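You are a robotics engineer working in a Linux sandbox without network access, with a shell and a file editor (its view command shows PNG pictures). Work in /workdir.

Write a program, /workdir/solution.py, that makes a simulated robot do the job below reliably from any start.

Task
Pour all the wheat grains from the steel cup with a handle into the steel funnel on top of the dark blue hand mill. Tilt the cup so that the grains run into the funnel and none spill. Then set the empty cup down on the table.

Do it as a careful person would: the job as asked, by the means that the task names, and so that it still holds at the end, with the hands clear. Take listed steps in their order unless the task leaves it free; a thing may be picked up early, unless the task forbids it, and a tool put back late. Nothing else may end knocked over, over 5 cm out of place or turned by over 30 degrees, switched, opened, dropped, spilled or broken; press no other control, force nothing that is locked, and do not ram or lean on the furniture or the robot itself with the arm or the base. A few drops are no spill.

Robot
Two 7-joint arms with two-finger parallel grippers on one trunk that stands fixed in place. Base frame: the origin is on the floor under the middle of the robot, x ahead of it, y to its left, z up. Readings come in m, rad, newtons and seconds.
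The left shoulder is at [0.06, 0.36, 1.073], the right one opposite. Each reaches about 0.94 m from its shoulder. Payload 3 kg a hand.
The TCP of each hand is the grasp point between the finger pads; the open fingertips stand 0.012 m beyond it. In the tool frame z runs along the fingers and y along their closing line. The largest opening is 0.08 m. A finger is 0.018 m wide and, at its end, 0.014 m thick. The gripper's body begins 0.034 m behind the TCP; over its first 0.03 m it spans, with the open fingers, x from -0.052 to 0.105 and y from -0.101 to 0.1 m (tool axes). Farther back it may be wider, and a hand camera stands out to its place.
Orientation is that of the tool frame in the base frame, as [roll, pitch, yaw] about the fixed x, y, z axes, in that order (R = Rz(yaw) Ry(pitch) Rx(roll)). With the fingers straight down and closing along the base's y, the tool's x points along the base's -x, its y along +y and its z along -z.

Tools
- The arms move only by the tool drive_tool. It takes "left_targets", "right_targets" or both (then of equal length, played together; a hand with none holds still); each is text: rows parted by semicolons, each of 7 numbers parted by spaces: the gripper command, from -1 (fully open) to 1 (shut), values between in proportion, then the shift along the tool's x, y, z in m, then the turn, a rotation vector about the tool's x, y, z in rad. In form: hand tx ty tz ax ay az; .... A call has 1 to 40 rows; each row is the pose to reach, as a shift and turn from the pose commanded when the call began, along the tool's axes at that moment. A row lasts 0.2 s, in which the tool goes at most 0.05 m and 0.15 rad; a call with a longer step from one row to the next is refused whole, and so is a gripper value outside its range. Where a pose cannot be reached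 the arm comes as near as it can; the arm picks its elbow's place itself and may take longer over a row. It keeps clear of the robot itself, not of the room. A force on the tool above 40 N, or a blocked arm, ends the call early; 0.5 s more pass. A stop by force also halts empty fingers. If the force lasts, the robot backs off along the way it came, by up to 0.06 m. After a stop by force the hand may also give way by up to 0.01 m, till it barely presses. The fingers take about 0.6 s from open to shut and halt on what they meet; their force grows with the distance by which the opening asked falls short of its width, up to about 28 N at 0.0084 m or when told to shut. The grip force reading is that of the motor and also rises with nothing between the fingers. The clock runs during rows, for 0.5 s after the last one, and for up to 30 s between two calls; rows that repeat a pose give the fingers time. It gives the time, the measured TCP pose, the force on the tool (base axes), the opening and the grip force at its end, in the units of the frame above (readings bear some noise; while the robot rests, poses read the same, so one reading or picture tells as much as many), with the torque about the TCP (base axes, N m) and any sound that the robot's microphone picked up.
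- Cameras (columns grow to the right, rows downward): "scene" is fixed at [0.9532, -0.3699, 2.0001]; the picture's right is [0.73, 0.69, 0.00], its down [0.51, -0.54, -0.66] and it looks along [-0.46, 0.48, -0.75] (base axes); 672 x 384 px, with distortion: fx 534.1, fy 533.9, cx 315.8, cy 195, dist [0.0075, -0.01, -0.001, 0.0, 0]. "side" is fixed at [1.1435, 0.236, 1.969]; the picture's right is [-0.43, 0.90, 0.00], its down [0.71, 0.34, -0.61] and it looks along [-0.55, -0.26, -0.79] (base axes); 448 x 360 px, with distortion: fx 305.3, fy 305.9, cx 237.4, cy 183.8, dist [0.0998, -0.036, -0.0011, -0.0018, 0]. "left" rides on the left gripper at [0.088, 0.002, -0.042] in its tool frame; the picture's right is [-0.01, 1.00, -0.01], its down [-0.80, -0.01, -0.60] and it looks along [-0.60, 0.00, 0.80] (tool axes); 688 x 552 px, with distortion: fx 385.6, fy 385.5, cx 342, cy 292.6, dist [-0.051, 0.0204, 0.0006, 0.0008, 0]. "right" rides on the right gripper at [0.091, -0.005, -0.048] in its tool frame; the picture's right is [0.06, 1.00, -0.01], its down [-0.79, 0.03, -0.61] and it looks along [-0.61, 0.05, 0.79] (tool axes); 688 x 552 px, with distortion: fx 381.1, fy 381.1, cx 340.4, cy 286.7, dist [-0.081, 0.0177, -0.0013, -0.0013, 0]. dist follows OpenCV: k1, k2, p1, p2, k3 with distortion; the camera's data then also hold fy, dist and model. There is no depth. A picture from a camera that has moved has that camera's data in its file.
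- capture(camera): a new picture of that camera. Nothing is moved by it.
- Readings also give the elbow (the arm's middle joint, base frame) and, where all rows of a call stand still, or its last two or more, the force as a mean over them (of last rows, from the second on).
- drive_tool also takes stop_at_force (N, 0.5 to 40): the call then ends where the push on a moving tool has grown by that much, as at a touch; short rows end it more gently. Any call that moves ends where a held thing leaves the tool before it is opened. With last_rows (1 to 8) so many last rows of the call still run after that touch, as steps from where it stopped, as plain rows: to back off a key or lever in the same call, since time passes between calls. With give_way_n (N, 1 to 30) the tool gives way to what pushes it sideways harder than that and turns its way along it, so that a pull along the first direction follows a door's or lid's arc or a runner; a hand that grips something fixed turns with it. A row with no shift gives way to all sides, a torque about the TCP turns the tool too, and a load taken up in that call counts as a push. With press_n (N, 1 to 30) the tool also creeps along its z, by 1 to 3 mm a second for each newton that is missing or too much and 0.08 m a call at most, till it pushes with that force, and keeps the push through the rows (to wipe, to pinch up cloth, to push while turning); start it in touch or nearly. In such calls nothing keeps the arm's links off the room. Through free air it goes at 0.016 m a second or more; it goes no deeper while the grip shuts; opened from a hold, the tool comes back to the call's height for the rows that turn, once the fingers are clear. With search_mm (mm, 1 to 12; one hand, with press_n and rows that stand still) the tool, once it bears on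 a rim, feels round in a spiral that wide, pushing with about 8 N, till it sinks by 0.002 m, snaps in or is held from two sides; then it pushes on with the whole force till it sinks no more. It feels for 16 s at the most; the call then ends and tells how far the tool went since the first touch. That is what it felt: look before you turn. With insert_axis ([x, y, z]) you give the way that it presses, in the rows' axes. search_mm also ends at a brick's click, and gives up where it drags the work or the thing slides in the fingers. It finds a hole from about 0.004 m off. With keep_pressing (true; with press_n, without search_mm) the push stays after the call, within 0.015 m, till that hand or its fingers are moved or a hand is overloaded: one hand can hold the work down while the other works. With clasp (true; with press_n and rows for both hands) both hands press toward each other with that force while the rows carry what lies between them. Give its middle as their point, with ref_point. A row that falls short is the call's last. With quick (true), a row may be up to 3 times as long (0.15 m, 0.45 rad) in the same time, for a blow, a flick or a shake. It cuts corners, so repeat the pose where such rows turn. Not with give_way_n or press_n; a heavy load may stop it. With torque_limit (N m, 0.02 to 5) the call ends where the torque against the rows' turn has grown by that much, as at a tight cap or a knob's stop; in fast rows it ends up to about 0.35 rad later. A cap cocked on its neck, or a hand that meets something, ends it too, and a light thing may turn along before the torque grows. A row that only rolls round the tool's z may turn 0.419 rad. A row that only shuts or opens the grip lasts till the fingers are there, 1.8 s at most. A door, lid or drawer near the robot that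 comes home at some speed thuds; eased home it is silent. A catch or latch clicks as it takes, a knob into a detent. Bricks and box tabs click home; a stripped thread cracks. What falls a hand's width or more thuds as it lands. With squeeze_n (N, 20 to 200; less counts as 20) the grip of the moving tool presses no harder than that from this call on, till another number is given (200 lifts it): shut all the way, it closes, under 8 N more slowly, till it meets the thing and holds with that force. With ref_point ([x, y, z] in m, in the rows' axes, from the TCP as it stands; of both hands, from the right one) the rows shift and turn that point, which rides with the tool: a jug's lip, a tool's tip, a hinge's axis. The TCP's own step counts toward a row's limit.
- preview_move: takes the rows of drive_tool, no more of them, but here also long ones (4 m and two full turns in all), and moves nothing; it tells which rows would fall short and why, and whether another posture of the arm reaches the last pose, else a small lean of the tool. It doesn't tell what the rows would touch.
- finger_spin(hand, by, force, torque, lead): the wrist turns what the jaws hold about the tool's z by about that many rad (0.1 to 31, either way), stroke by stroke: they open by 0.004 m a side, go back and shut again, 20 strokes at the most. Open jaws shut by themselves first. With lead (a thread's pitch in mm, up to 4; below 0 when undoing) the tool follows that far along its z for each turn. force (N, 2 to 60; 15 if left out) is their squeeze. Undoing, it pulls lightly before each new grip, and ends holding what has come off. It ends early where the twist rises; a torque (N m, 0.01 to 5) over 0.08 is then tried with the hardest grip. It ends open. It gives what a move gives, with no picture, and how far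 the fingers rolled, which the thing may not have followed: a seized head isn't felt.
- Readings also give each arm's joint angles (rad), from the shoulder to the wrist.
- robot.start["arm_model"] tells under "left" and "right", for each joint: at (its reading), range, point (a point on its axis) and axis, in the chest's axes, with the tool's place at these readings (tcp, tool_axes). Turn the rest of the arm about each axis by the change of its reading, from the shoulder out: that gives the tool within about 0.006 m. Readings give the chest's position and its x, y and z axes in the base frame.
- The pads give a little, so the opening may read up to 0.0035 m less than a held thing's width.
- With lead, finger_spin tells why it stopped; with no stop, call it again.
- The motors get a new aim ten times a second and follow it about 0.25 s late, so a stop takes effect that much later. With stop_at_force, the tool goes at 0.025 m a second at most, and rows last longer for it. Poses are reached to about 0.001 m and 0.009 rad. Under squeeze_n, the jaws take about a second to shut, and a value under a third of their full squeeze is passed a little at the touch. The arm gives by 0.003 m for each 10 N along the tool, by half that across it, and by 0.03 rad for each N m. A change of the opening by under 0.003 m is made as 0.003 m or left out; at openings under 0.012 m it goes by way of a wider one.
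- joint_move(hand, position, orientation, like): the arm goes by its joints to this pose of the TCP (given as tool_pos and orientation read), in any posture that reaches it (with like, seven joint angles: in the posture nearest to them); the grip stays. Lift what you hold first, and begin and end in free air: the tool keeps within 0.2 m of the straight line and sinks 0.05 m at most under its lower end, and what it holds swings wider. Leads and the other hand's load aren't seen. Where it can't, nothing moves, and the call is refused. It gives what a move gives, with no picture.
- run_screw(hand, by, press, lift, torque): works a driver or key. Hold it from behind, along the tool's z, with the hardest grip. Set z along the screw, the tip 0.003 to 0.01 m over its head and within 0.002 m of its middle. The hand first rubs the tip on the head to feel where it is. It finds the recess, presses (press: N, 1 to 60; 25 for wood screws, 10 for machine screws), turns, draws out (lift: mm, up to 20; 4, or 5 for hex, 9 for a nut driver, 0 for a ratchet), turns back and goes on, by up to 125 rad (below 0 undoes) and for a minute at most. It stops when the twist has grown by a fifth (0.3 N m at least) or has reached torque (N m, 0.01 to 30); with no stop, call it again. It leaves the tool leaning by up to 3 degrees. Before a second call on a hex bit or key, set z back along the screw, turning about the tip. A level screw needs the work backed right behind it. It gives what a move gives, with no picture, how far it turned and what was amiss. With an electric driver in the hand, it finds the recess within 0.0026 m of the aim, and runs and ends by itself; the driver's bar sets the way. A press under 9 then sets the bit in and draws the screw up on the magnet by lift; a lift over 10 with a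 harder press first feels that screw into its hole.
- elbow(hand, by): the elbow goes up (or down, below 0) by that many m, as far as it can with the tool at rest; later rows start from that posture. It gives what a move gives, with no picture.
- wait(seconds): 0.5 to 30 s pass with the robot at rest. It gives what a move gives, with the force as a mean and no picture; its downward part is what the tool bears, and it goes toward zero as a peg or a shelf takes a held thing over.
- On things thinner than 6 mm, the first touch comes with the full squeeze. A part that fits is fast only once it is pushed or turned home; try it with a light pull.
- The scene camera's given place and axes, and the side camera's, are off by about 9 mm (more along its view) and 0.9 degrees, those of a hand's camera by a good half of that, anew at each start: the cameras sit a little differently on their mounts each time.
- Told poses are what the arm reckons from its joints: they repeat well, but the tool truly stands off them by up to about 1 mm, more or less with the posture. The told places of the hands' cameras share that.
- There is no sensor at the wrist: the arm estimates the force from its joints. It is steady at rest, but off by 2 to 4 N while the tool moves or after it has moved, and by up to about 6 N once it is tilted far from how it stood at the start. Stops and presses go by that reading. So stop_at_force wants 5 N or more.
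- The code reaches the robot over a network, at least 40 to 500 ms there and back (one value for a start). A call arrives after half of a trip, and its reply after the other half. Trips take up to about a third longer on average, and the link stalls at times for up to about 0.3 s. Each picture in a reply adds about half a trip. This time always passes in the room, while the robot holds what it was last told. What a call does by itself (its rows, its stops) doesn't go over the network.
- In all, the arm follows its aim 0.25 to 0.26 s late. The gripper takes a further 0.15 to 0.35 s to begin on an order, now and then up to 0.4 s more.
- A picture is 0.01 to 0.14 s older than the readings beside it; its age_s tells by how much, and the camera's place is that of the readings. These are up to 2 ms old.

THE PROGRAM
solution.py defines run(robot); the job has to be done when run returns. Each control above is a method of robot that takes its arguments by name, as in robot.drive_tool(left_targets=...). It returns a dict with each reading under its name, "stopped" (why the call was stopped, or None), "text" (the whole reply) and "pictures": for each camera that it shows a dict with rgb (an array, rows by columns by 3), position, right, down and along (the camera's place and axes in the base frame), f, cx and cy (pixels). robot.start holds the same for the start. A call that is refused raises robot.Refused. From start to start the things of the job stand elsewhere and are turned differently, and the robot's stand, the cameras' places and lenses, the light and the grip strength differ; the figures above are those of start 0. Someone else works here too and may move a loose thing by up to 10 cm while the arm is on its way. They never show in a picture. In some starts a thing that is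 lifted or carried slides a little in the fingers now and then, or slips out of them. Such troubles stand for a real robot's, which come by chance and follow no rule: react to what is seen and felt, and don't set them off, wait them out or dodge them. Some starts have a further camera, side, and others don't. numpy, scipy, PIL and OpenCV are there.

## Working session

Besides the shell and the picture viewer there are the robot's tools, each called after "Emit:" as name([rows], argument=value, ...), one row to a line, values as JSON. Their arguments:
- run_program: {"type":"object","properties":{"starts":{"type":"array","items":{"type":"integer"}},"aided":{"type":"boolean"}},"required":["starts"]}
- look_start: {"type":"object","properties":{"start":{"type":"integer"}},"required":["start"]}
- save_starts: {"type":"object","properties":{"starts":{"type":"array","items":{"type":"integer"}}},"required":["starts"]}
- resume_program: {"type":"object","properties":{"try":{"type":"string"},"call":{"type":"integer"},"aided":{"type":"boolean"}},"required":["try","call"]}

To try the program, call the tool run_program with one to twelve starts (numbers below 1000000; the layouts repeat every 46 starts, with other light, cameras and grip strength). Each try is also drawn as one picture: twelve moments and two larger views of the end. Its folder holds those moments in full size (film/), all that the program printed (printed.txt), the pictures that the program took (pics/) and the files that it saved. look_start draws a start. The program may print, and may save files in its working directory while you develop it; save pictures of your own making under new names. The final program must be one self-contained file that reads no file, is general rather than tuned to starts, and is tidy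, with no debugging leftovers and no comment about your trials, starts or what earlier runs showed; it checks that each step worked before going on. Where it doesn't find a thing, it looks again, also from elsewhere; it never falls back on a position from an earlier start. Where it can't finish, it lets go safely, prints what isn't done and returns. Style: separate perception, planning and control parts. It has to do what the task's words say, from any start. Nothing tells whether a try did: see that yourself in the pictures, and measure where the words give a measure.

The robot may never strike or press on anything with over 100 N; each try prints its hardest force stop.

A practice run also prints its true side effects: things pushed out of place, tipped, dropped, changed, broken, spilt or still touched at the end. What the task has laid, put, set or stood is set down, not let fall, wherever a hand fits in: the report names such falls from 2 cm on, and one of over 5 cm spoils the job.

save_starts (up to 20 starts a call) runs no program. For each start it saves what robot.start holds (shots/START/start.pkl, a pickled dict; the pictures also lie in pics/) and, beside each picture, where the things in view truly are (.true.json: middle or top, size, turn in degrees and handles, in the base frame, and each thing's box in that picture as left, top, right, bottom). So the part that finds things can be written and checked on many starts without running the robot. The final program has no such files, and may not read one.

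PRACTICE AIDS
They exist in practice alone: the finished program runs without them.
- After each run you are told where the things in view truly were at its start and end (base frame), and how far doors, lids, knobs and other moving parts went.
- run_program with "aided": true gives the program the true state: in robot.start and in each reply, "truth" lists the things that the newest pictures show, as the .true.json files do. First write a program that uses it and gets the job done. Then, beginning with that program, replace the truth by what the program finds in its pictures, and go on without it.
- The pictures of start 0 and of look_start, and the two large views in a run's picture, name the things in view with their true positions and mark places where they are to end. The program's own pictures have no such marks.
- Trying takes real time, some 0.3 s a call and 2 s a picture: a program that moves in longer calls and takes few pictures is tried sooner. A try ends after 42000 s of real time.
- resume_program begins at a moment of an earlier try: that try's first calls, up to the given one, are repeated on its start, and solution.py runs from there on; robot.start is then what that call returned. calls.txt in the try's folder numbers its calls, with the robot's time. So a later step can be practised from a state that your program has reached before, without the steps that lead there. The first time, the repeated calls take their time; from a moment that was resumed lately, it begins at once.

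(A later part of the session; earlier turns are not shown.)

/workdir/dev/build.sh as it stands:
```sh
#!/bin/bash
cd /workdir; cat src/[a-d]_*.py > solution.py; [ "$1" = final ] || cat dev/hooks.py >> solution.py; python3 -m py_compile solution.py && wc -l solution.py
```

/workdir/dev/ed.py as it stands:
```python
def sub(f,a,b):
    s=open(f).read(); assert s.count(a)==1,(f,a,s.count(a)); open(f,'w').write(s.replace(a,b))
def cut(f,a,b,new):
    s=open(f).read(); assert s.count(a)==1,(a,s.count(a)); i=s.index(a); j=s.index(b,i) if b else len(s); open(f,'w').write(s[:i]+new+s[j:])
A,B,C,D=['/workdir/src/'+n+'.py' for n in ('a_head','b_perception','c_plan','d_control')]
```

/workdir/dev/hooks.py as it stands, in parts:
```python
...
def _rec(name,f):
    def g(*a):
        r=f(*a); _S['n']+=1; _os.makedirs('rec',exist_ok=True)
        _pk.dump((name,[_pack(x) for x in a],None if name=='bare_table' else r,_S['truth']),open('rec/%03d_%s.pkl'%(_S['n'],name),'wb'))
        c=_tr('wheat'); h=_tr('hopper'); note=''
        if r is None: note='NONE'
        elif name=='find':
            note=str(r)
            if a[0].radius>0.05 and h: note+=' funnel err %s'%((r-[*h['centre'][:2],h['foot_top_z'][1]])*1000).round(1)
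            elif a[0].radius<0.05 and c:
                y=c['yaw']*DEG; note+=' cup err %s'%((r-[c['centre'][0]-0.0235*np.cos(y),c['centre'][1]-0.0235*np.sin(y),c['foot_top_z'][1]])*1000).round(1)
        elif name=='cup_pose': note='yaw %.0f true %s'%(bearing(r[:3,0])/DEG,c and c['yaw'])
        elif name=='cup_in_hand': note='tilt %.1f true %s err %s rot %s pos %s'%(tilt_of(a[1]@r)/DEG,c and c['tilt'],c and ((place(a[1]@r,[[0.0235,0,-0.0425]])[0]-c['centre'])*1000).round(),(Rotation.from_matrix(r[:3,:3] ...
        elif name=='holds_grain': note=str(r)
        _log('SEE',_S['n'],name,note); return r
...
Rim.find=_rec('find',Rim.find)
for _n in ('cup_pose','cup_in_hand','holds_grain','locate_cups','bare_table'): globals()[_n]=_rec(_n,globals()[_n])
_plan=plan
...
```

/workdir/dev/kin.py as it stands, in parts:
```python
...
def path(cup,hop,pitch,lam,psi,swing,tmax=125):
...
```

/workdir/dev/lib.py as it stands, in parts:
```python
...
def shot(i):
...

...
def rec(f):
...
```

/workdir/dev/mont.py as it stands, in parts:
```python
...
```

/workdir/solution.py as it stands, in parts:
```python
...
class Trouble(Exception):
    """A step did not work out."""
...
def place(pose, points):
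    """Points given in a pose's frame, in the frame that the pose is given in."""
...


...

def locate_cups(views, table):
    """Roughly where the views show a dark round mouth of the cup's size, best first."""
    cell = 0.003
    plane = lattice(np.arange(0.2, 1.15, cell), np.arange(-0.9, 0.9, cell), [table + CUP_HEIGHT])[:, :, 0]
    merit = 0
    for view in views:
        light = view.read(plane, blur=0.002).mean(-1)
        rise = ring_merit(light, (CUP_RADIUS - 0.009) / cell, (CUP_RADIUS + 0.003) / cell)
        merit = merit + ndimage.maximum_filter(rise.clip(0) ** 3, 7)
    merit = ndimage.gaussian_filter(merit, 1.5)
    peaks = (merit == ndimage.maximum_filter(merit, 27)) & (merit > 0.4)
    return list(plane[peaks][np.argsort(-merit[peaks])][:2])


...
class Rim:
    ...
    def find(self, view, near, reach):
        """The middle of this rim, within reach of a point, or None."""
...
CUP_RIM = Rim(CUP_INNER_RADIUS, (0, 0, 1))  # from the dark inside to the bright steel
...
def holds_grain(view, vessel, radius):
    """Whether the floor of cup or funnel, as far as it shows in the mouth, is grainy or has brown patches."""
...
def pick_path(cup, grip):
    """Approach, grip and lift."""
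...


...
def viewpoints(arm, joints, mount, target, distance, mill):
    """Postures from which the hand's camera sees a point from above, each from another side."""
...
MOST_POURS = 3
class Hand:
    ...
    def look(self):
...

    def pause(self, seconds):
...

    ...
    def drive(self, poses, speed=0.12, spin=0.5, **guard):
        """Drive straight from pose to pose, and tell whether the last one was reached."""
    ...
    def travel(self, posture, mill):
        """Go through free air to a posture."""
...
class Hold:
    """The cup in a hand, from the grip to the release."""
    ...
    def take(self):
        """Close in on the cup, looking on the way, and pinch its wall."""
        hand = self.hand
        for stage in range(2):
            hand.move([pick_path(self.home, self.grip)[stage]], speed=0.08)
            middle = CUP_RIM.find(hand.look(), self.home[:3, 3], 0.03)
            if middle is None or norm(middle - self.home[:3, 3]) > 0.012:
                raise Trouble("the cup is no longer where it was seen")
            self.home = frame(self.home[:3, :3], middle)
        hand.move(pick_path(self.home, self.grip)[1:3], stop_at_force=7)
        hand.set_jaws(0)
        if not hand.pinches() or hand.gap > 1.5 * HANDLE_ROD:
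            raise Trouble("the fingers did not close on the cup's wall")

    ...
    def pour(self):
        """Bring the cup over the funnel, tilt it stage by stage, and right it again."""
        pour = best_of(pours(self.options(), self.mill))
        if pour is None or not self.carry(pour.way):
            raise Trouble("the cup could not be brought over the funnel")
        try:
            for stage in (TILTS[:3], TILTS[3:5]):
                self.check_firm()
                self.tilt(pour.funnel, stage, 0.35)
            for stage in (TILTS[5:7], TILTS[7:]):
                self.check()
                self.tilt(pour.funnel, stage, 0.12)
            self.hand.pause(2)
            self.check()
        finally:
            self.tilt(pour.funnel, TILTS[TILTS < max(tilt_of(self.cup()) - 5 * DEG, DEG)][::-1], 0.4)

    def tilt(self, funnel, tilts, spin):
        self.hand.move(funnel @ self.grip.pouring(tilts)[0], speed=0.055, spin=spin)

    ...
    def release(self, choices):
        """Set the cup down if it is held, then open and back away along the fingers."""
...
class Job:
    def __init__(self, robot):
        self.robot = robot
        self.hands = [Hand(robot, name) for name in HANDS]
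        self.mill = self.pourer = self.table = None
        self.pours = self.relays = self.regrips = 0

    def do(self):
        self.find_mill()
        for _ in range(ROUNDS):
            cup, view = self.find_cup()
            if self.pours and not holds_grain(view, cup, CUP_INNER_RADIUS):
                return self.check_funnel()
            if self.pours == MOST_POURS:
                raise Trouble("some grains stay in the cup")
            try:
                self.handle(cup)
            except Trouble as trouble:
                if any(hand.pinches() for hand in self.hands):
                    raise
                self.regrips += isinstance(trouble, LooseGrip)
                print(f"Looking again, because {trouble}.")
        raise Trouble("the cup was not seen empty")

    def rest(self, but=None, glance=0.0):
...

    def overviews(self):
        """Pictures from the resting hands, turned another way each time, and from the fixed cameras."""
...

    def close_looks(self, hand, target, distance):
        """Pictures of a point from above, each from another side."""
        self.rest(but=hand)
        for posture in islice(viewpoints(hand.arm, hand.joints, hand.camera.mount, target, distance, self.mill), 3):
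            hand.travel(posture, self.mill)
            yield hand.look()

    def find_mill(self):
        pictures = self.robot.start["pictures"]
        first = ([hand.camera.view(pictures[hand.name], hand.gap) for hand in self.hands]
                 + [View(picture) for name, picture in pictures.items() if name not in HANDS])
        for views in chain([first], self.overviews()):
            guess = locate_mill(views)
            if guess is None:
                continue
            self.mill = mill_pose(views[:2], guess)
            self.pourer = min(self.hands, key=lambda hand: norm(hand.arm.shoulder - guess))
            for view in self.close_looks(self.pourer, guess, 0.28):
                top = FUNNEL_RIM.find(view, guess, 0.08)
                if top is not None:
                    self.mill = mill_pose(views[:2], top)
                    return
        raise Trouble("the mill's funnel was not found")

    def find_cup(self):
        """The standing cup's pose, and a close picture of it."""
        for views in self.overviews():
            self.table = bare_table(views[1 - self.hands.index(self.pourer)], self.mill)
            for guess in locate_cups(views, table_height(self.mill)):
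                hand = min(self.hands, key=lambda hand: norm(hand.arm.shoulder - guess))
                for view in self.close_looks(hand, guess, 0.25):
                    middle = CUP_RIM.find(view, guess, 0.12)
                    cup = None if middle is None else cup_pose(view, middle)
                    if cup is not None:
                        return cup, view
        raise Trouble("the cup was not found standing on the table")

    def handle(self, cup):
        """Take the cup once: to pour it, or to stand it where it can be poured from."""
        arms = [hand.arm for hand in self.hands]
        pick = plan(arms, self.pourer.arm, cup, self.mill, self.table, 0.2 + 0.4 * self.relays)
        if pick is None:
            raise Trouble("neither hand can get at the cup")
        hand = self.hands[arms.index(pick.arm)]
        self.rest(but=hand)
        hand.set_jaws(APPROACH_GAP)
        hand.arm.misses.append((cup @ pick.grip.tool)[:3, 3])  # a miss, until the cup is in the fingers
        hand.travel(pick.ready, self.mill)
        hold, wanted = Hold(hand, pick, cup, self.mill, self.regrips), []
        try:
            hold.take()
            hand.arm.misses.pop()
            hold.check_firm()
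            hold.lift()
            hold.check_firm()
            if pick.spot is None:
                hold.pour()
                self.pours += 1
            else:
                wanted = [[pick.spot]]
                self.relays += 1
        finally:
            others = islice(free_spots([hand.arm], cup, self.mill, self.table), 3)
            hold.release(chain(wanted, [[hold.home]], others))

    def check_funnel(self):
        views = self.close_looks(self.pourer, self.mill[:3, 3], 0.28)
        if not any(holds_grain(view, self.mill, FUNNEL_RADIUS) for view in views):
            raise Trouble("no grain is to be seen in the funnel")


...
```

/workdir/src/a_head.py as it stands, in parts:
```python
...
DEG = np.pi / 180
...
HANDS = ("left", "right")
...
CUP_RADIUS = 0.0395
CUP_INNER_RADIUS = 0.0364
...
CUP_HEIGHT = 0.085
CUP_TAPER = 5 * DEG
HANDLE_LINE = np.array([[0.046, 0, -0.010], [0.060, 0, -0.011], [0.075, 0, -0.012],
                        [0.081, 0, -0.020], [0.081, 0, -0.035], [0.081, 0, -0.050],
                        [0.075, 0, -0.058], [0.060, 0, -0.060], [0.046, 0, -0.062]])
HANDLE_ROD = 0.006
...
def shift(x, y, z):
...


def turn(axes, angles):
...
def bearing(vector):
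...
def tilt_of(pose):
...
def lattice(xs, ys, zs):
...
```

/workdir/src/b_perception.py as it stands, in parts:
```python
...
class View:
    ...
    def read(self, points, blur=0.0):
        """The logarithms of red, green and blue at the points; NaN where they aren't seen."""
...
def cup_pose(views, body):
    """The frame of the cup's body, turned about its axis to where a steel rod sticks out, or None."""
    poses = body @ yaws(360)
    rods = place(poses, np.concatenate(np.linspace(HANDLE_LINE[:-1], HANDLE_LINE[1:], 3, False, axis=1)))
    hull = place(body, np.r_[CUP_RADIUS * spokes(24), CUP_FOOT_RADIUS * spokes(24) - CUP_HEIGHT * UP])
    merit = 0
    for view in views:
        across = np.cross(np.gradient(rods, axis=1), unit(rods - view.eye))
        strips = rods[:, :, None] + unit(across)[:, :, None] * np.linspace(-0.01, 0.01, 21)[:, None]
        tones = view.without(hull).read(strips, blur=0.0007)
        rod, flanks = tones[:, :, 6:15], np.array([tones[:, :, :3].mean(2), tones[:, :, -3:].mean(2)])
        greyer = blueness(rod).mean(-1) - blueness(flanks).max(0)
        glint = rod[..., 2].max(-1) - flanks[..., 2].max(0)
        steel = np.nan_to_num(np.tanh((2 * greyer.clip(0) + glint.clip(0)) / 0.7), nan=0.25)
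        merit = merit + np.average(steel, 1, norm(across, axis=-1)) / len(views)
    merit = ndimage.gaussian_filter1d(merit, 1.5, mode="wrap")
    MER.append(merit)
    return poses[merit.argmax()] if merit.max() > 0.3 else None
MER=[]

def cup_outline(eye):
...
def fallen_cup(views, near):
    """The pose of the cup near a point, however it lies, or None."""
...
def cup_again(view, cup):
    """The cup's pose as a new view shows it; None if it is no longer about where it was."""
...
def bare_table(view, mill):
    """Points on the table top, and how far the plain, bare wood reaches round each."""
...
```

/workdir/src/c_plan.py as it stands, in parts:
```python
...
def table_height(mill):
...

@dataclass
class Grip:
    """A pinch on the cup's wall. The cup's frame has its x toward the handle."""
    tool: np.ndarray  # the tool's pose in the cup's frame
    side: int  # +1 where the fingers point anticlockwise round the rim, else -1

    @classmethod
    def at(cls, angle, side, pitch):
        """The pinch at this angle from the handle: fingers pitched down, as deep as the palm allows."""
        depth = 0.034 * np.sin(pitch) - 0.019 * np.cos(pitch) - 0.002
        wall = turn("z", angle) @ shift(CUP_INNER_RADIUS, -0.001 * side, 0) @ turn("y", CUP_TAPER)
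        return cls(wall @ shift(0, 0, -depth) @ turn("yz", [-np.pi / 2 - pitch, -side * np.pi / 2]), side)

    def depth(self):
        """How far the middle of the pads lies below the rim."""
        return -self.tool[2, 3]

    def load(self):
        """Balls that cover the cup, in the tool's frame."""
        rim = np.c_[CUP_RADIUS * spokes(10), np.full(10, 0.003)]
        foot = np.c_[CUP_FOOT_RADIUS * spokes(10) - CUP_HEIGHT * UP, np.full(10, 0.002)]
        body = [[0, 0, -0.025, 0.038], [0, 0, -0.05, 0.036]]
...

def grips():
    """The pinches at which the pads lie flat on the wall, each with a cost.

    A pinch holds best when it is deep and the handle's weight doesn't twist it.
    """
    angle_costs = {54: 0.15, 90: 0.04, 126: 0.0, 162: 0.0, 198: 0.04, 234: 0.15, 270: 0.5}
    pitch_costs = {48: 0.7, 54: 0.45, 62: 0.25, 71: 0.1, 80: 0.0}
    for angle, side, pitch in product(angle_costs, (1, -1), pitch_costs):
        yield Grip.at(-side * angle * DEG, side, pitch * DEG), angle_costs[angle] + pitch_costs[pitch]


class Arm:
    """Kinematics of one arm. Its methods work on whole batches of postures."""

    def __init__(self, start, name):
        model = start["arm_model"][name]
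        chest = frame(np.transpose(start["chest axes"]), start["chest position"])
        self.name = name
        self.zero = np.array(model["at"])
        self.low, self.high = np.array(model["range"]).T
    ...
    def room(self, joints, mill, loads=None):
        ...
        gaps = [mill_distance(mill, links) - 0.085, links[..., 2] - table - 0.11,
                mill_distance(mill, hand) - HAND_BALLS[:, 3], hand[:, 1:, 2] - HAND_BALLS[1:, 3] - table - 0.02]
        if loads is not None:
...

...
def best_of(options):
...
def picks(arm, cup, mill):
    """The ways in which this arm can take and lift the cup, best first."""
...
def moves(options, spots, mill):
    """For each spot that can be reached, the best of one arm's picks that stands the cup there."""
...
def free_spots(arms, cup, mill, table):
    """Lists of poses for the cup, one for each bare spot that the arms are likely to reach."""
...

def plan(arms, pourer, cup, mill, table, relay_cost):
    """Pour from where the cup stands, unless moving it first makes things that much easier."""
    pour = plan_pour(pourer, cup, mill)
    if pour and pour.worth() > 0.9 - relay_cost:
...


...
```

View /workdir/viz/m.png

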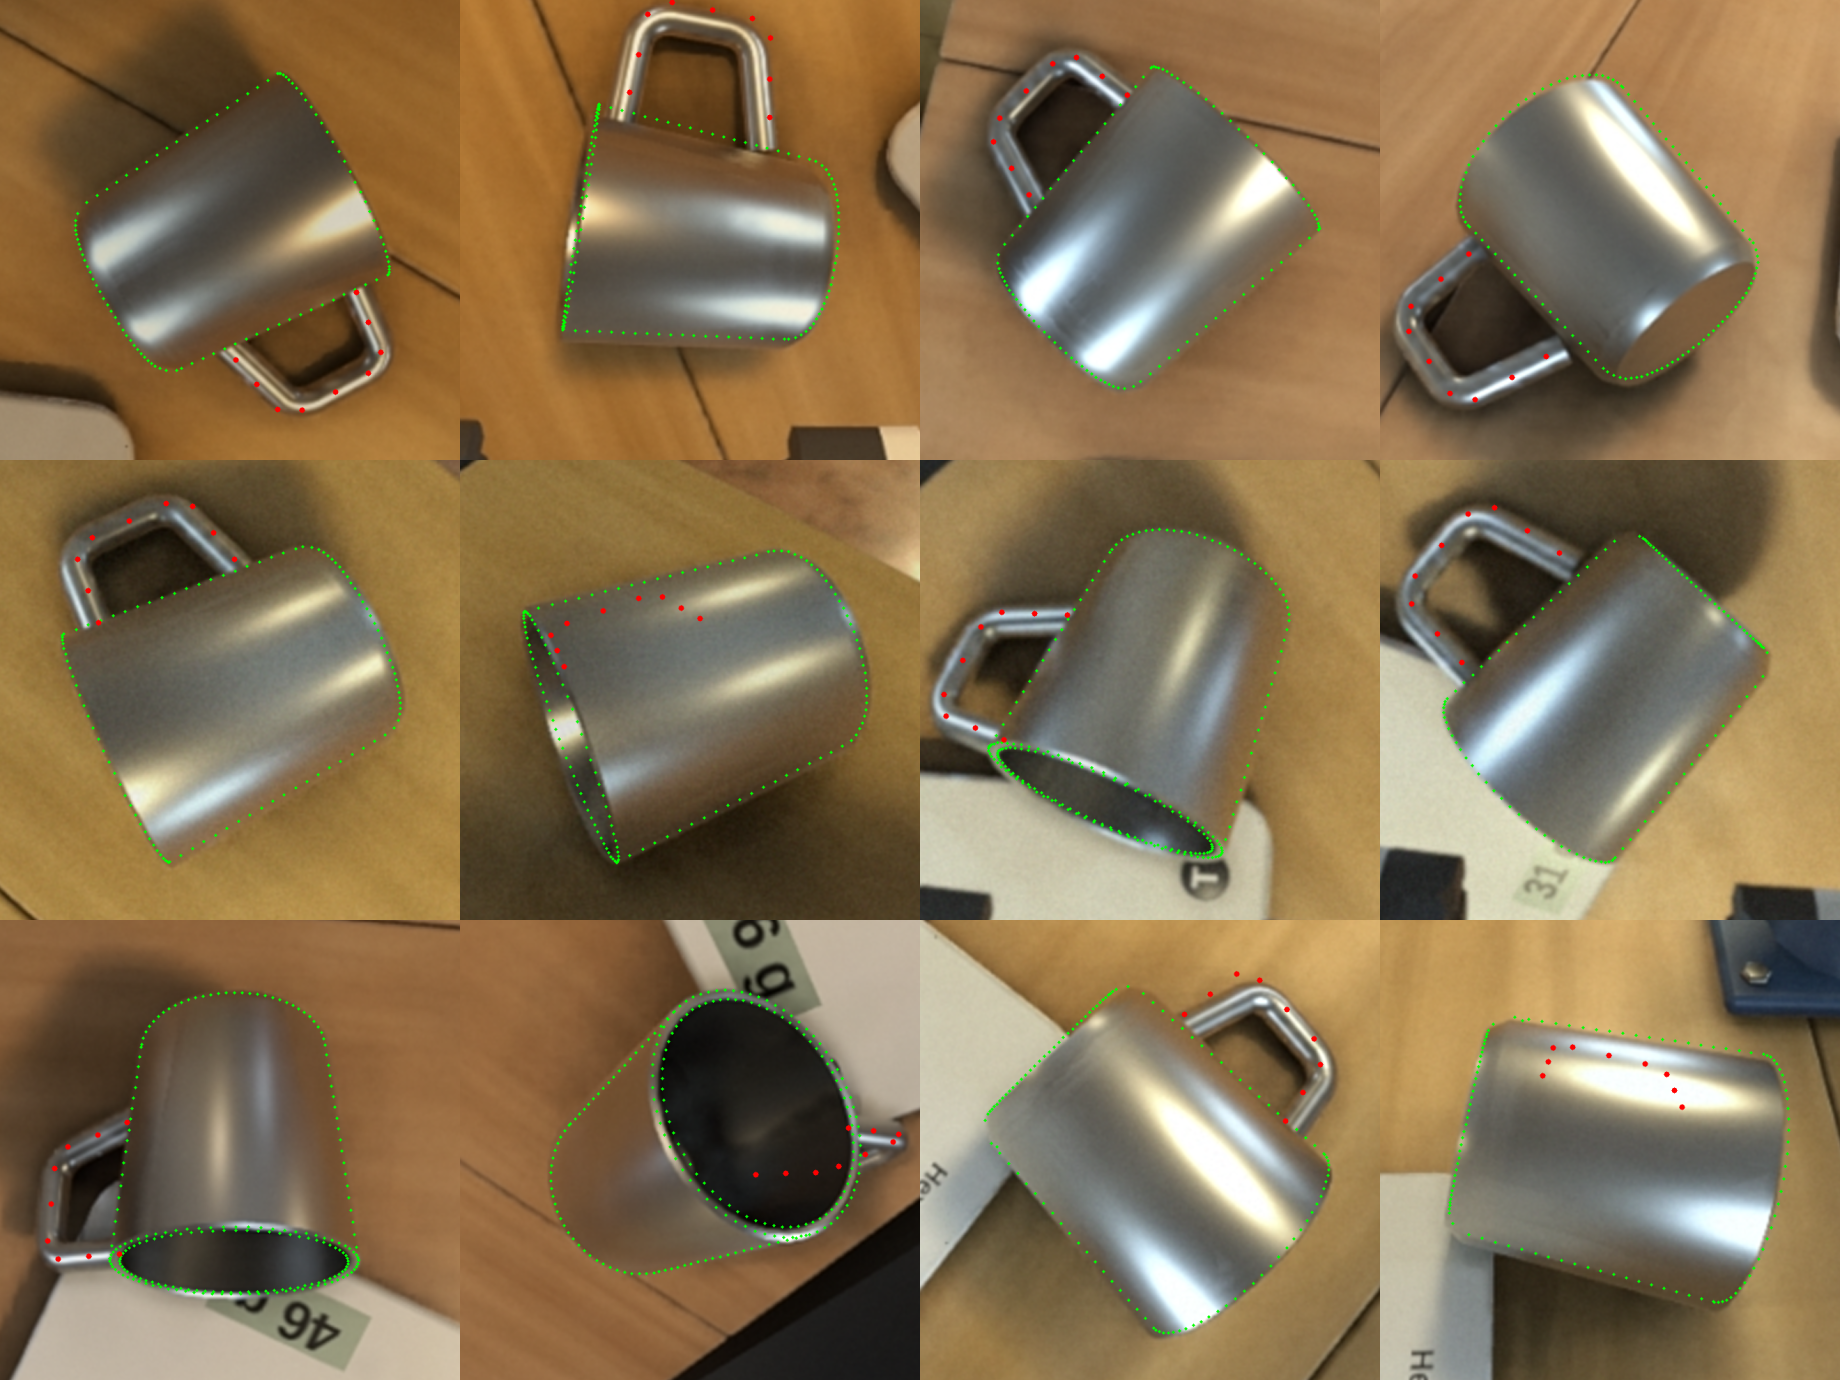

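```bash
cd /workdir && python3 - <<'E'
import sys; sys.path.insert(0,'dev')
from ed import *
sub(A,"""[0.081, 0, -0.020], [0.081, 0, -0.035], [0.081, 0, -0.050],
                        [0.075, 0, -0.058], [0.060, 0, -0.060], [0.046, 0, -0.062]])""","""[0.081, 0, -0.020], [0.081, 0, -0.034], [0.080, 0, -0.048],
                        [0.074, 0, -0.055], [0.060, 0, -0.058], [0.046, 0, -0.061]])""")
sub(B,"    MER.append(merit)\n    return poses[merit.argmax()] if merit.max() > 0.3 else None\nMER=[]\n","    return poses[merit.argmax()] if merit.max() > 0.42 else None\n\n")
sub(B,"    MER.append(merit)\n    return cup_pose(views, body) if merit > 0.6 else None","    return cup_pose(views, body) if merit > 0.55 else None")
sub(B,'''@dataclass
class Rim:''','''def locate_newcomers(earlier, views, table):
    """Roughly where something darker than before now lies on the table, if anywhere."""
    plane = lattice(np.arange(0.2, 1.15, 0.005), np.arange(-0.9, 0.9, 0.005), [table + CUP_RADIUS])[:, :, 0]
    darker = sum(np.nan_to_num(old.read(plane) - new.read(plane) - 0.1)[..., 0].clip(0, 0.5)
                 for old, new in zip(earlier, views))
    merit = ndimage.gaussian_filter(darker, 5)
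    return [plane.reshape(-1, 3)[merit.argmax()]] if merit.max() > 0.12 else []


@dataclass
class Rim:''')
cut(C,"    @classmethod\n    def at(","    def depth",'''    @classmethod
    def at(cls, angle, side, pitch, roll):
        """The pinch at this angle from the handle: fingers pitched down, as deep as the palm allows."""
        depth = 0.034 * np.sin(pitch) - 0.019 * np.cos(pitch) - 0.002
        wall = turn("z", angle) @ shift(CUP_INNER_RADIUS, -0.001 * side, 0) @ turn("y", CUP_TAPER)
        return cls(wall @ shift(0, 0, -depth) @ turn("zyz", [roll, -np.pi / 2 - pitch, -side * np.pi / 2]), side)

''')
cut(C,"def grips():","class Arm",'''def grips(cup):
    """The pinches at which the pads lie flat on the wall, each with a cost.

    A pinch holds best when it is deep and the handle's weight doesn't twist it. For a cup
    that lies, the hand is rolled over, so that its camera stays off the table.
    """
    angle_costs = {54: 0.15, 90: 0.04, 126: 0.0, 162: 0.0, 198: 0.04, 234: 0.15, 270: 0.5}
    pitch_costs = {48: 0.7, 54: 0.45, 62: 0.25, 71: 0.1, 80: 0.0}
    roll = 0.0
    if tilt_of(cup) > 45 * DEG:
        angle_costs, roll = dict.fromkeys(range(54, 235, 12), 0.0), np.pi
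    for angle, side, pitch in product(angle_costs, (1, -1), pitch_costs):
        yield Grip.at(-side * angle * DEG, side, pitch * DEG, roll), angle_costs[angle] + pitch_costs[pitch]


''')
sub(C,"HAND_BALLS[1:, 3] - table - 0.02]","HAND_BALLS[1:, 3] - table]")
sub(C,'''@dataclass
class Grip:''','''def stands(cup, mill):
    return tilt_of(cup) < 7 * DEG and abs(cup[2, 3] - CUP_HEIGHT - table_height(mill)) < 0.011


@dataclass
class Grip:''')
sub(C,'''def plan(arms, pourer, cup, mill, table, relay_cost):
    """Pour from where the cup stands, unless moving it first makes things that much easier."""
''','''def plan_rescue(arms, cup, mill, table):
    """The best pick that stands a fallen cup on the table again, or None."""
    found = []
    for arm in arms:
        options = picks(arm, cup, mill)[:16]
        for spots in islice(free_spots([arm], cup, mill, table), 3):
            found += moves(options, spots, mill)
    return best_of(found)


def plan(arms, pourer, cup, mill, table, relay_cost):
    """Pour from where the cup stands, unless moving it first makes things that much easier."""
    if not stands(cup, mill):
        return plan_rescue(arms, cup, mill, table)
''')
E
grep -h "cup err" runs/016*/log.txt | awk '{print $NF}' | tr -d ']' | sort -n | sed -n '1,3p;$p' ; grep -h "funnel err" runs/016*/log.txt | sed 's/.*err//' ; cat > dev/t_rescue.py <<'E'
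from lib import *
s,_,mill=shot(int(sys.argv[1])); arms=[Arm(s,n) for n in HANDS]
a=rec(sorted(glob.glob(f'runs/018_start{int(sys.argv[1])+46}/rec/*bare*'))[0])[0]; mill=a[1]; table=bare_table(*a)
print(mill[:3,3])
for x,y in product((0.4,0.55,0.7),(0.0,0.15,0.3)):
    line=''; t0=time.time()
    for k,h in enumerate(range(0,360,45)):
        cup=shift(x,y,table_height(mill)+0.036)@turn('zyz',[(1 if k%2 else -1)*68*DEG,85*DEG,h*DEG])@shift(0,0,0.0425)
        p=plan_rescue(arms,cup,mill,table)
        line+=' %-15s'%('-' if p is None else '%s e%.1f p%d a%d'%(p.arm.name[0],p.ease,round(np.arcsin(-p.grip.tool[2,2])/DEG),round(-p.grip.side*bearing(p.grip.tool[:3,3])/DEG)%360))
    print('%.2f %.2f'%(x,y),line,'%.1fs'%((time.time()-t0)/8),flush=True)
E
dev/py dev/t_rescue.py 0
```

```text
-3.2
-2.9
-2.7
2.7
 [-1.  -1.5 -0.3]
 [-1.   0.8 -1.2]
 [-2.7  0.6 -1.8]
 [ 0.9 -0.7  1.5]
 [-1.9 -0.6 -2. ]
 [-0.9  0.4 -1.4]
 [-2.3  3.   0.9]
 [ 0.9 -0.3 -1.3]
 [-1.1 -1.9 -1.3]
 [ 0.  -1.1  0.2]
 [-0.1  2.2 -2.4]
 [-1.2 -0.6 -1.3]
[ 0.74933414 -0.15921629  1.22826663]Traceback (most recent call last):
  File "/workdir/dev/t_rescue.py", line 9, in <module>
    p=plan_rescue(arms,cup,mill,table)
  File "/workdir/src/c_plan.py", line 342, in plan_rescue
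    options = picks(arm, cup, mill)[:16]
              ~~~~~^^^^^^^^^^^^^^^^
  File "/workdir/src/c_plan.py", line 249, in picks
    options, costs = zip(*grips())
                          ~~~~~^^
TypeError: grips() missing 1 required positional argument: 'cup'
```

```bash
cd /workdir && sed -i 's/zip(\*grips())/zip(*grips(cup))/' src/c_plan.py; dev/py dev/t_rescue.py 3 > /tmp/o1 & cd /workdir; dev/py dev/t_rescue.py 0; wait; cat /tmp/o1
```

```text
[ 0.74933414 -0.15921629  1.22826663]
0.40 0.00  l e0.6 p54 a164 l e0.6 p62 a176 l e0.4 p62 a188 r e0.6 p62 a176 l e0.6 p62 a176 l e0.6 p62 a176 r e0.6 p62 a176 r e0.6 p54 a164 2.6s
0.40 0.15  l e0.6 p62 a176 l e0.6 p62 a176 l e0.4 p62 a188 r e0.6 p62 a176 r e0.6 p62 a176 l e0.6 p62 a176 l e0.6 p62 a176 r e0.5 p54 a56  2.6s
0.40 0.30  l e0.6 p62 a176 l e0.6 p62 a176 l e0.5 p62 a176 r e0.3 p48 a200 r e0.6 p62 a176 r e0.6 p54 a164 l e0.6 p62 a176 r e0.6 p62 a176 2.6s
0.55 0.00  -               l e0.6 p62 a176 l e0.6 p62 a176 r e0.6 p62 a176 r e0.6 p62 a176 l e0.6 p62 a176 r e0.0 p48 a200 -               2.2s
0.55 0.15  -               l e0.6 p62 a176 l e0.6 p62 a176 r e0.7 p54 a176 r e0.6 p62 a176 l e0.6 p62 a176 r e0.7 p54 a188 -               2.4s
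0.55 0.30  -               l e0.4 p62 a188 l e0.6 p62 a176 l e0.6 p54 a164 r e0.6 p62 a176 l e0.6 p62 a176 l e0.6 p62 a176 l e0.5 p54 a56  2.4s
0.70 0.00  -               l e0.3 p48 a200 l e0.6 p62 a176 r e0.6 p62 a176 r e0.7 p54 a188 l e0.3 p54 a152 -               -               1.5s
0.70 0.15  -               l e0.3 p48 a200 l e0.6 p62 a176 l e0.6 p62 a176 r e0.6 p62 a176 l e0.6 p62 a176 r e0.1 p48 a200 -               1.6s
0.70 0.30  -               -               l e0.6 p62 a176 l e0.6 p62 a176 l e0.6 p54 a164 l e0.6 p62 a176 l e0.7 p54 a188 -               1.4s
[ 0.75628339 -0.34438801  1.22887997]
0.40 0.00  r e0.7 p54 a188 l e0.6 p62 a176 l e0.7 p54 a188 r e0.6 p62 a176 l e0.6 p62 a176 l e0.6 p62 a176 r e0.6 p62 a176 r e0.5 p54 a164 2.9s
0.40 0.15  l e0.6 p62 a176 l e0.6 p62 a176 l e0.4 p62 a188 r e0.6 p62 a176 r e0.6 p62 a176 l e0.6 p62 a176 l e0.6 p62 a176 r e0.6 p62 a176 2.9s
0.40 0.30  l e0.6 p62 a176 l e0.6 p62 a176 l e0.5 p62 a176 r e0.3 p48 a200 r e0.6 p62 a176 r e0.6 p54 a164 l e0.6 p62 a176 r e0.6 p62 a176 2.7s
0.55 0.00  -               l e0.6 p62 a176 l e0.6 p62 a176 r e0.6 p62 a176 r e0.6 p62 a176 l e0.6 p62 a176 r e0.6 p62 a176 -               2.5s
0.55 0.15  -               l e0.6 p62 a176 l e0.6 p62 a176 r e0.7 p54 a176 r e0.6 p62 a176 l e0.6 p62 a176 r e0.6 p62 a176 r e0.6 p62 a176 2.8s
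0.55 0.30  -               l e0.7 p54 a188 l e0.6 p62 a176 l e0.6 p54 a164 r e0.6 p62 a176 l e0.6 p62 a176 l e0.6 p62 a176 r e0.5 p54 a56  2.5s
0.70 0.00  -               l e0.3 p48 a200 l e0.6 p62 a176 r e0.6 p62 a176 r e0.6 p62 a176 l e0.6 p62 a176 r e0.3 p48 a200 -               1.9s
0.70 0.15  -               l e0.3 p48 a200 l e0.6 p62 a176 l e0.6 p62 a176 r e0.6 p62 a176 l e0.6 p62 a176 r e0.7 p54 a188 r e0.0 p48 a68  1.7s
0.70 0.30  -               -               l e0.6 p62 a176 l e0.6 p62 a176 l e0.6 p54 a164 l e0.6 p62 a176 l e0.6 p62 a176 -               1.3s
```

```bash
cd /workdir && python3 - <<'E'
import sys; sys.path.insert(0,'dev')
from ed import *
sub(B,'''    """Roughly where something darker than before now lies on the table, if anywhere."""''','''    """Roughly where something darker than before now lies on the table, best first."""''')
sub(B,'''    merit = ndimage.gaussian_filter(darker, 5)
    return [plane.reshape(-1, 3)[merit.argmax()]] if merit.max() > 0.12 else []
''','''    return peaks(plane, ndimage.gaussian_filter(darker, 5), 0.12)
''')
sub(B,'''    merit = ndimage.gaussian_filter(merit, 1.5)
    peaks = (merit == ndimage.maximum_filter(merit, 27)) & (merit > 0.4)
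    return list(plane[peaks][np.argsort(-merit[peaks])][:2])
''','''    return peaks(plane, ndimage.gaussian_filter(merit, 1.5), 0.4)
''')
sub(B,'''def locate_cups(''','''def peaks(plane, merit, least):
    """The points of a plane at the two highest peaks of a merit."""
    tops = (merit == ndimage.maximum_filter(merit, 27)) & (merit > least)
    return list(plane[tops][np.argsort(-merit[tops])][:2])


def locate_cups(''')
cut(D,"            middle = CUP_RIM.find(hand.look(), self.home","        hand.move(pick_path(self.home, self.grip)[1:3]",'''            seen = cup_again(hand.look(), self.home)
            if seen is None:
                raise Trouble("the cup is no longer where it was seen")
            self.home = seen
''')
cut(D,"    def find_cup(self):","    def handle(",'''    def find_cup(self):
        """The cup's pose, and a close picture of it."""
        for views in self.overviews():
            self.first_views = self.first_views or views
            self.table = bare_table(views[1 - self.hands.index(self.pourer)], self.mill)
            guesses = locate_cups(views, table_height(self.mill))
            others = locate_newcomers(self.first_views, views, table_height(self.mill)) + guesses[:1]
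            for found in chain(map(self.find_standing, guesses), map(self.find_fallen, others)):
                if found:
                    return found
        raise Trouble("the cup was not found on the table")

    def find_standing(self, guess):
        """Once the cup is poured, its rim has to look level from two sides."""
        found = []
        for view in self.close_looks(guess, 0.25):
            middle = CUP_RIM.find(view, guess, 0.12)
            cup = None if middle is None else cup_pose([view], shift(*middle))
            if cup is not None:
                found.append((cup, view))
            if len(found) == (2 if self.pours else 1):
                return found[0]
        return None

    def find_fallen(self, guess):
        views = list(self.close_looks(guess, 0.28, 5))
        cup = fallen_cup(views, guess) if views else None
        return None if cup is None else (cup, views[0])

''')
cut(D,"    def close_looks(self","    def find_mill",'''    def nearest(self, point):
        return min(self.hands, key=lambda hand: norm(hand.arm.shoulder - point))

    def close_looks(self, target, distance, count=3):
        """Pictures of a point from above, each from another side."""
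        hand = self.nearest(target)
        self.rest(but=hand)
        postures = viewpoints(hand.arm, hand.joints, hand.camera.mount, target, distance, self.mill)
        for posture in islice(postures, count):
            hand.travel(posture, self.mill)
            yield hand.look()

''')
sub(D,"            self.pourer = min(self.hands, key=lambda hand: norm(hand.arm.shoulder - guess))\n            for view in self.close_looks(self.pourer, guess, 0.28):","            self.pourer = self.nearest(guess)\n            for view in self.close_looks(guess, 0.28):")
sub(D,"self.close_looks(self.pourer, self.mill[:3, 3], 0.28)","self.close_looks(self.mill[:3, 3], 0.28)")
sub(D,"        self.mill = self.pourer = self.table = None\n","        self.mill = self.pourer = self.table = self.first_views = None\n")
sub(D,"        self.pours = self.relays = self.regrips = 0\n","        self.pours = self.relays = self.regrips = 0\n        self.spilt = False\n")
sub(D,'''            if self.pours and not holds_grain(view, cup, CUP_INNER_RADIUS):
                return self.check_funnel()
            if self.pours == MOST_POURS:
                raise''','''            if not stands(cup, self.mill):
                self.spilt |= not self.pours and tilt_of(cup) > 45 * DEG
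            elif (self.pours or self.spilt) and not holds_grain(view, cup, CUP_INNER_RADIUS):
                return self.check_grain()
            elif self.pours == MOST_POURS:
                raise''')
sub(D,'''    def check_funnel(self):
''','''    def check_grain(self):
        if self.spilt:
            raise Trouble("the cup fell over with the wheat in it")
''')
sub(D,'''            others = islice(free_spots([hand.arm], cup, self.mill, self.table), 3)
            hold.release(chain(wanted, [[hold.home]], others))
''','''            if stands(cup, self.mill):
                wanted.append([hold.home])
            hold.release(chain(wanted, islice(free_spots([hand.arm], cup, self.mill, self.table), 3)))
''')
sub(D,"wanted = [[pick.spot]]","wanted.append([pick.spot])")
sub(D,"[::-1], 0.4)","[::-1], 0.6)")
sub(D,"speed=0.055, spin=spin)","speed=max(0.055, 0.16 * spin), spin=spin)")
H='dev/hooks.py'
sub(H,"('cup_pose','cup_in_hand',","('fallen_cup','cup_again','locate_newcomers','cup_pose','cup_in_hand',")
sub(H,"        elif name=='holds_grain'","        elif name in('fallen_cup','cup_again'): note='tilt %.1f true %s err %s'%(tilt_of(r)/DEG,c and c['tilt'],c and ((place(r,[[0.0235,0,-0.0425]])[0]-c['centre'])*1000).round())\n        elif name.startswith('locate_'): note='%s true %s'%(r,c and (c['centre'],c['tilt']))\n        elif name=='holds_grain'")
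E
cat > dev/x_drop2.py <<'E'


_pour=Hold.pour
def _pd(self):
    _pour(self)
    move=best_of(moves(self.options(),[self.home],self.mill)); k=np.random.default_rng().integers(4,11)
    self.hand.drive(move.way[:k]); self.hand.opening=0.02; self.hand.drive([self.hand.aim]*3); self.hand.pause(1)
Hold.pour=_pd
E
dev/build.sh; cat dev/x_drop2.py >> solution.py; cat dev/digest.py; dev/py dev/t_hand.py 016 | tail -1; python3 -m pyflakes src/*.py 2>&1 | head -3; df -h /workdir | tail -1
```

```text
1268 solution.py
import sys,glob,re,numpy as np
for d in sorted(sum((glob.glob(f'/workdir/runs/{r}_start*') for r in sys.argv[1:]),[]),key=lambda d:(d.split('/')[-1][:3],int(d.split('start')[-1]))):
    print('==',d.split('/')[-1],open(d+'/printed.txt').read().replace('The wheat is in the funnel and the empty cup stands on the table.','OK').replace('\n',' '),end='')
    gap=0; room=9; last=None
    for l in open(d+'/log.txt'):
        m=re.search(r'gap ([\d.]+)',l); gap=float(m.group(1)) if m else gap
        m=re.search(r'room (-?[\d.]+)',l); room=min(room,float(m.group(1))) if m else room
        if 'funnel err' in l: print(' F'+l.split('funnel err')[1].strip(),end='')
        if 'find NONE' in l: print(' find:NONE#'+l.split()[2],end='')
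        if 'cup_pose' in l:
            m=re.search(r'yaw (\S+) true (\S+)',l)
            if not m: print(' yaw:NONE#'+l.split()[2],end='')
            elif m.group(2)!='None':
                e=(float(m.group(1))-float(m.group(2))+180)%360-180
                if abs(e)>2: print(' yawerr %d#%s'%(e,l.split()[2]),end='')
        if 'PLAN' in l: print('\n  ',l[12:].strip().replace('spot None','POUR'),'::',end=''); last=None
        if 'cup_in_hand' in l:
            m=re.search(r'tilt (\S+) true (\S+).*pos \[(.*)\]',l)
            if gap!=last: print(' g%.1f'%(gap*1000),end=''); last=gap
            if not m: print(' NONE#'+l.split()[2],end='')
            else:
                e=0 if m.group(2)=='None' else float(m.group(1))-float(m.group(2))
                print(' %d%s'%(-float(m.group(3).split()[2]),'(%+d°#%s)'%(e,l.split()[2]) if abs(e)>3 else ''),end='')
        if 'REFUSED' in l: print(' REFUSED',l[20:110].strip(),end='')
        if "'stopped'" in l and 'as much as was asked' not in l: print(' STOP',l.split("'stopped':")[1][:90],end='')
        if 'sound' in l: print(' SOUND',l.split("sound")[1][:50].strip(),end='')
    print('\n   min room',room)
none 0 tilt [0.6 1.2 2.1 3.3] centre [1.8 2.8 3.3 4.1] 0.23s each
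python3.13: No module named pyflakes
/dev/vda        252G  5.1G   77G   7% /
```

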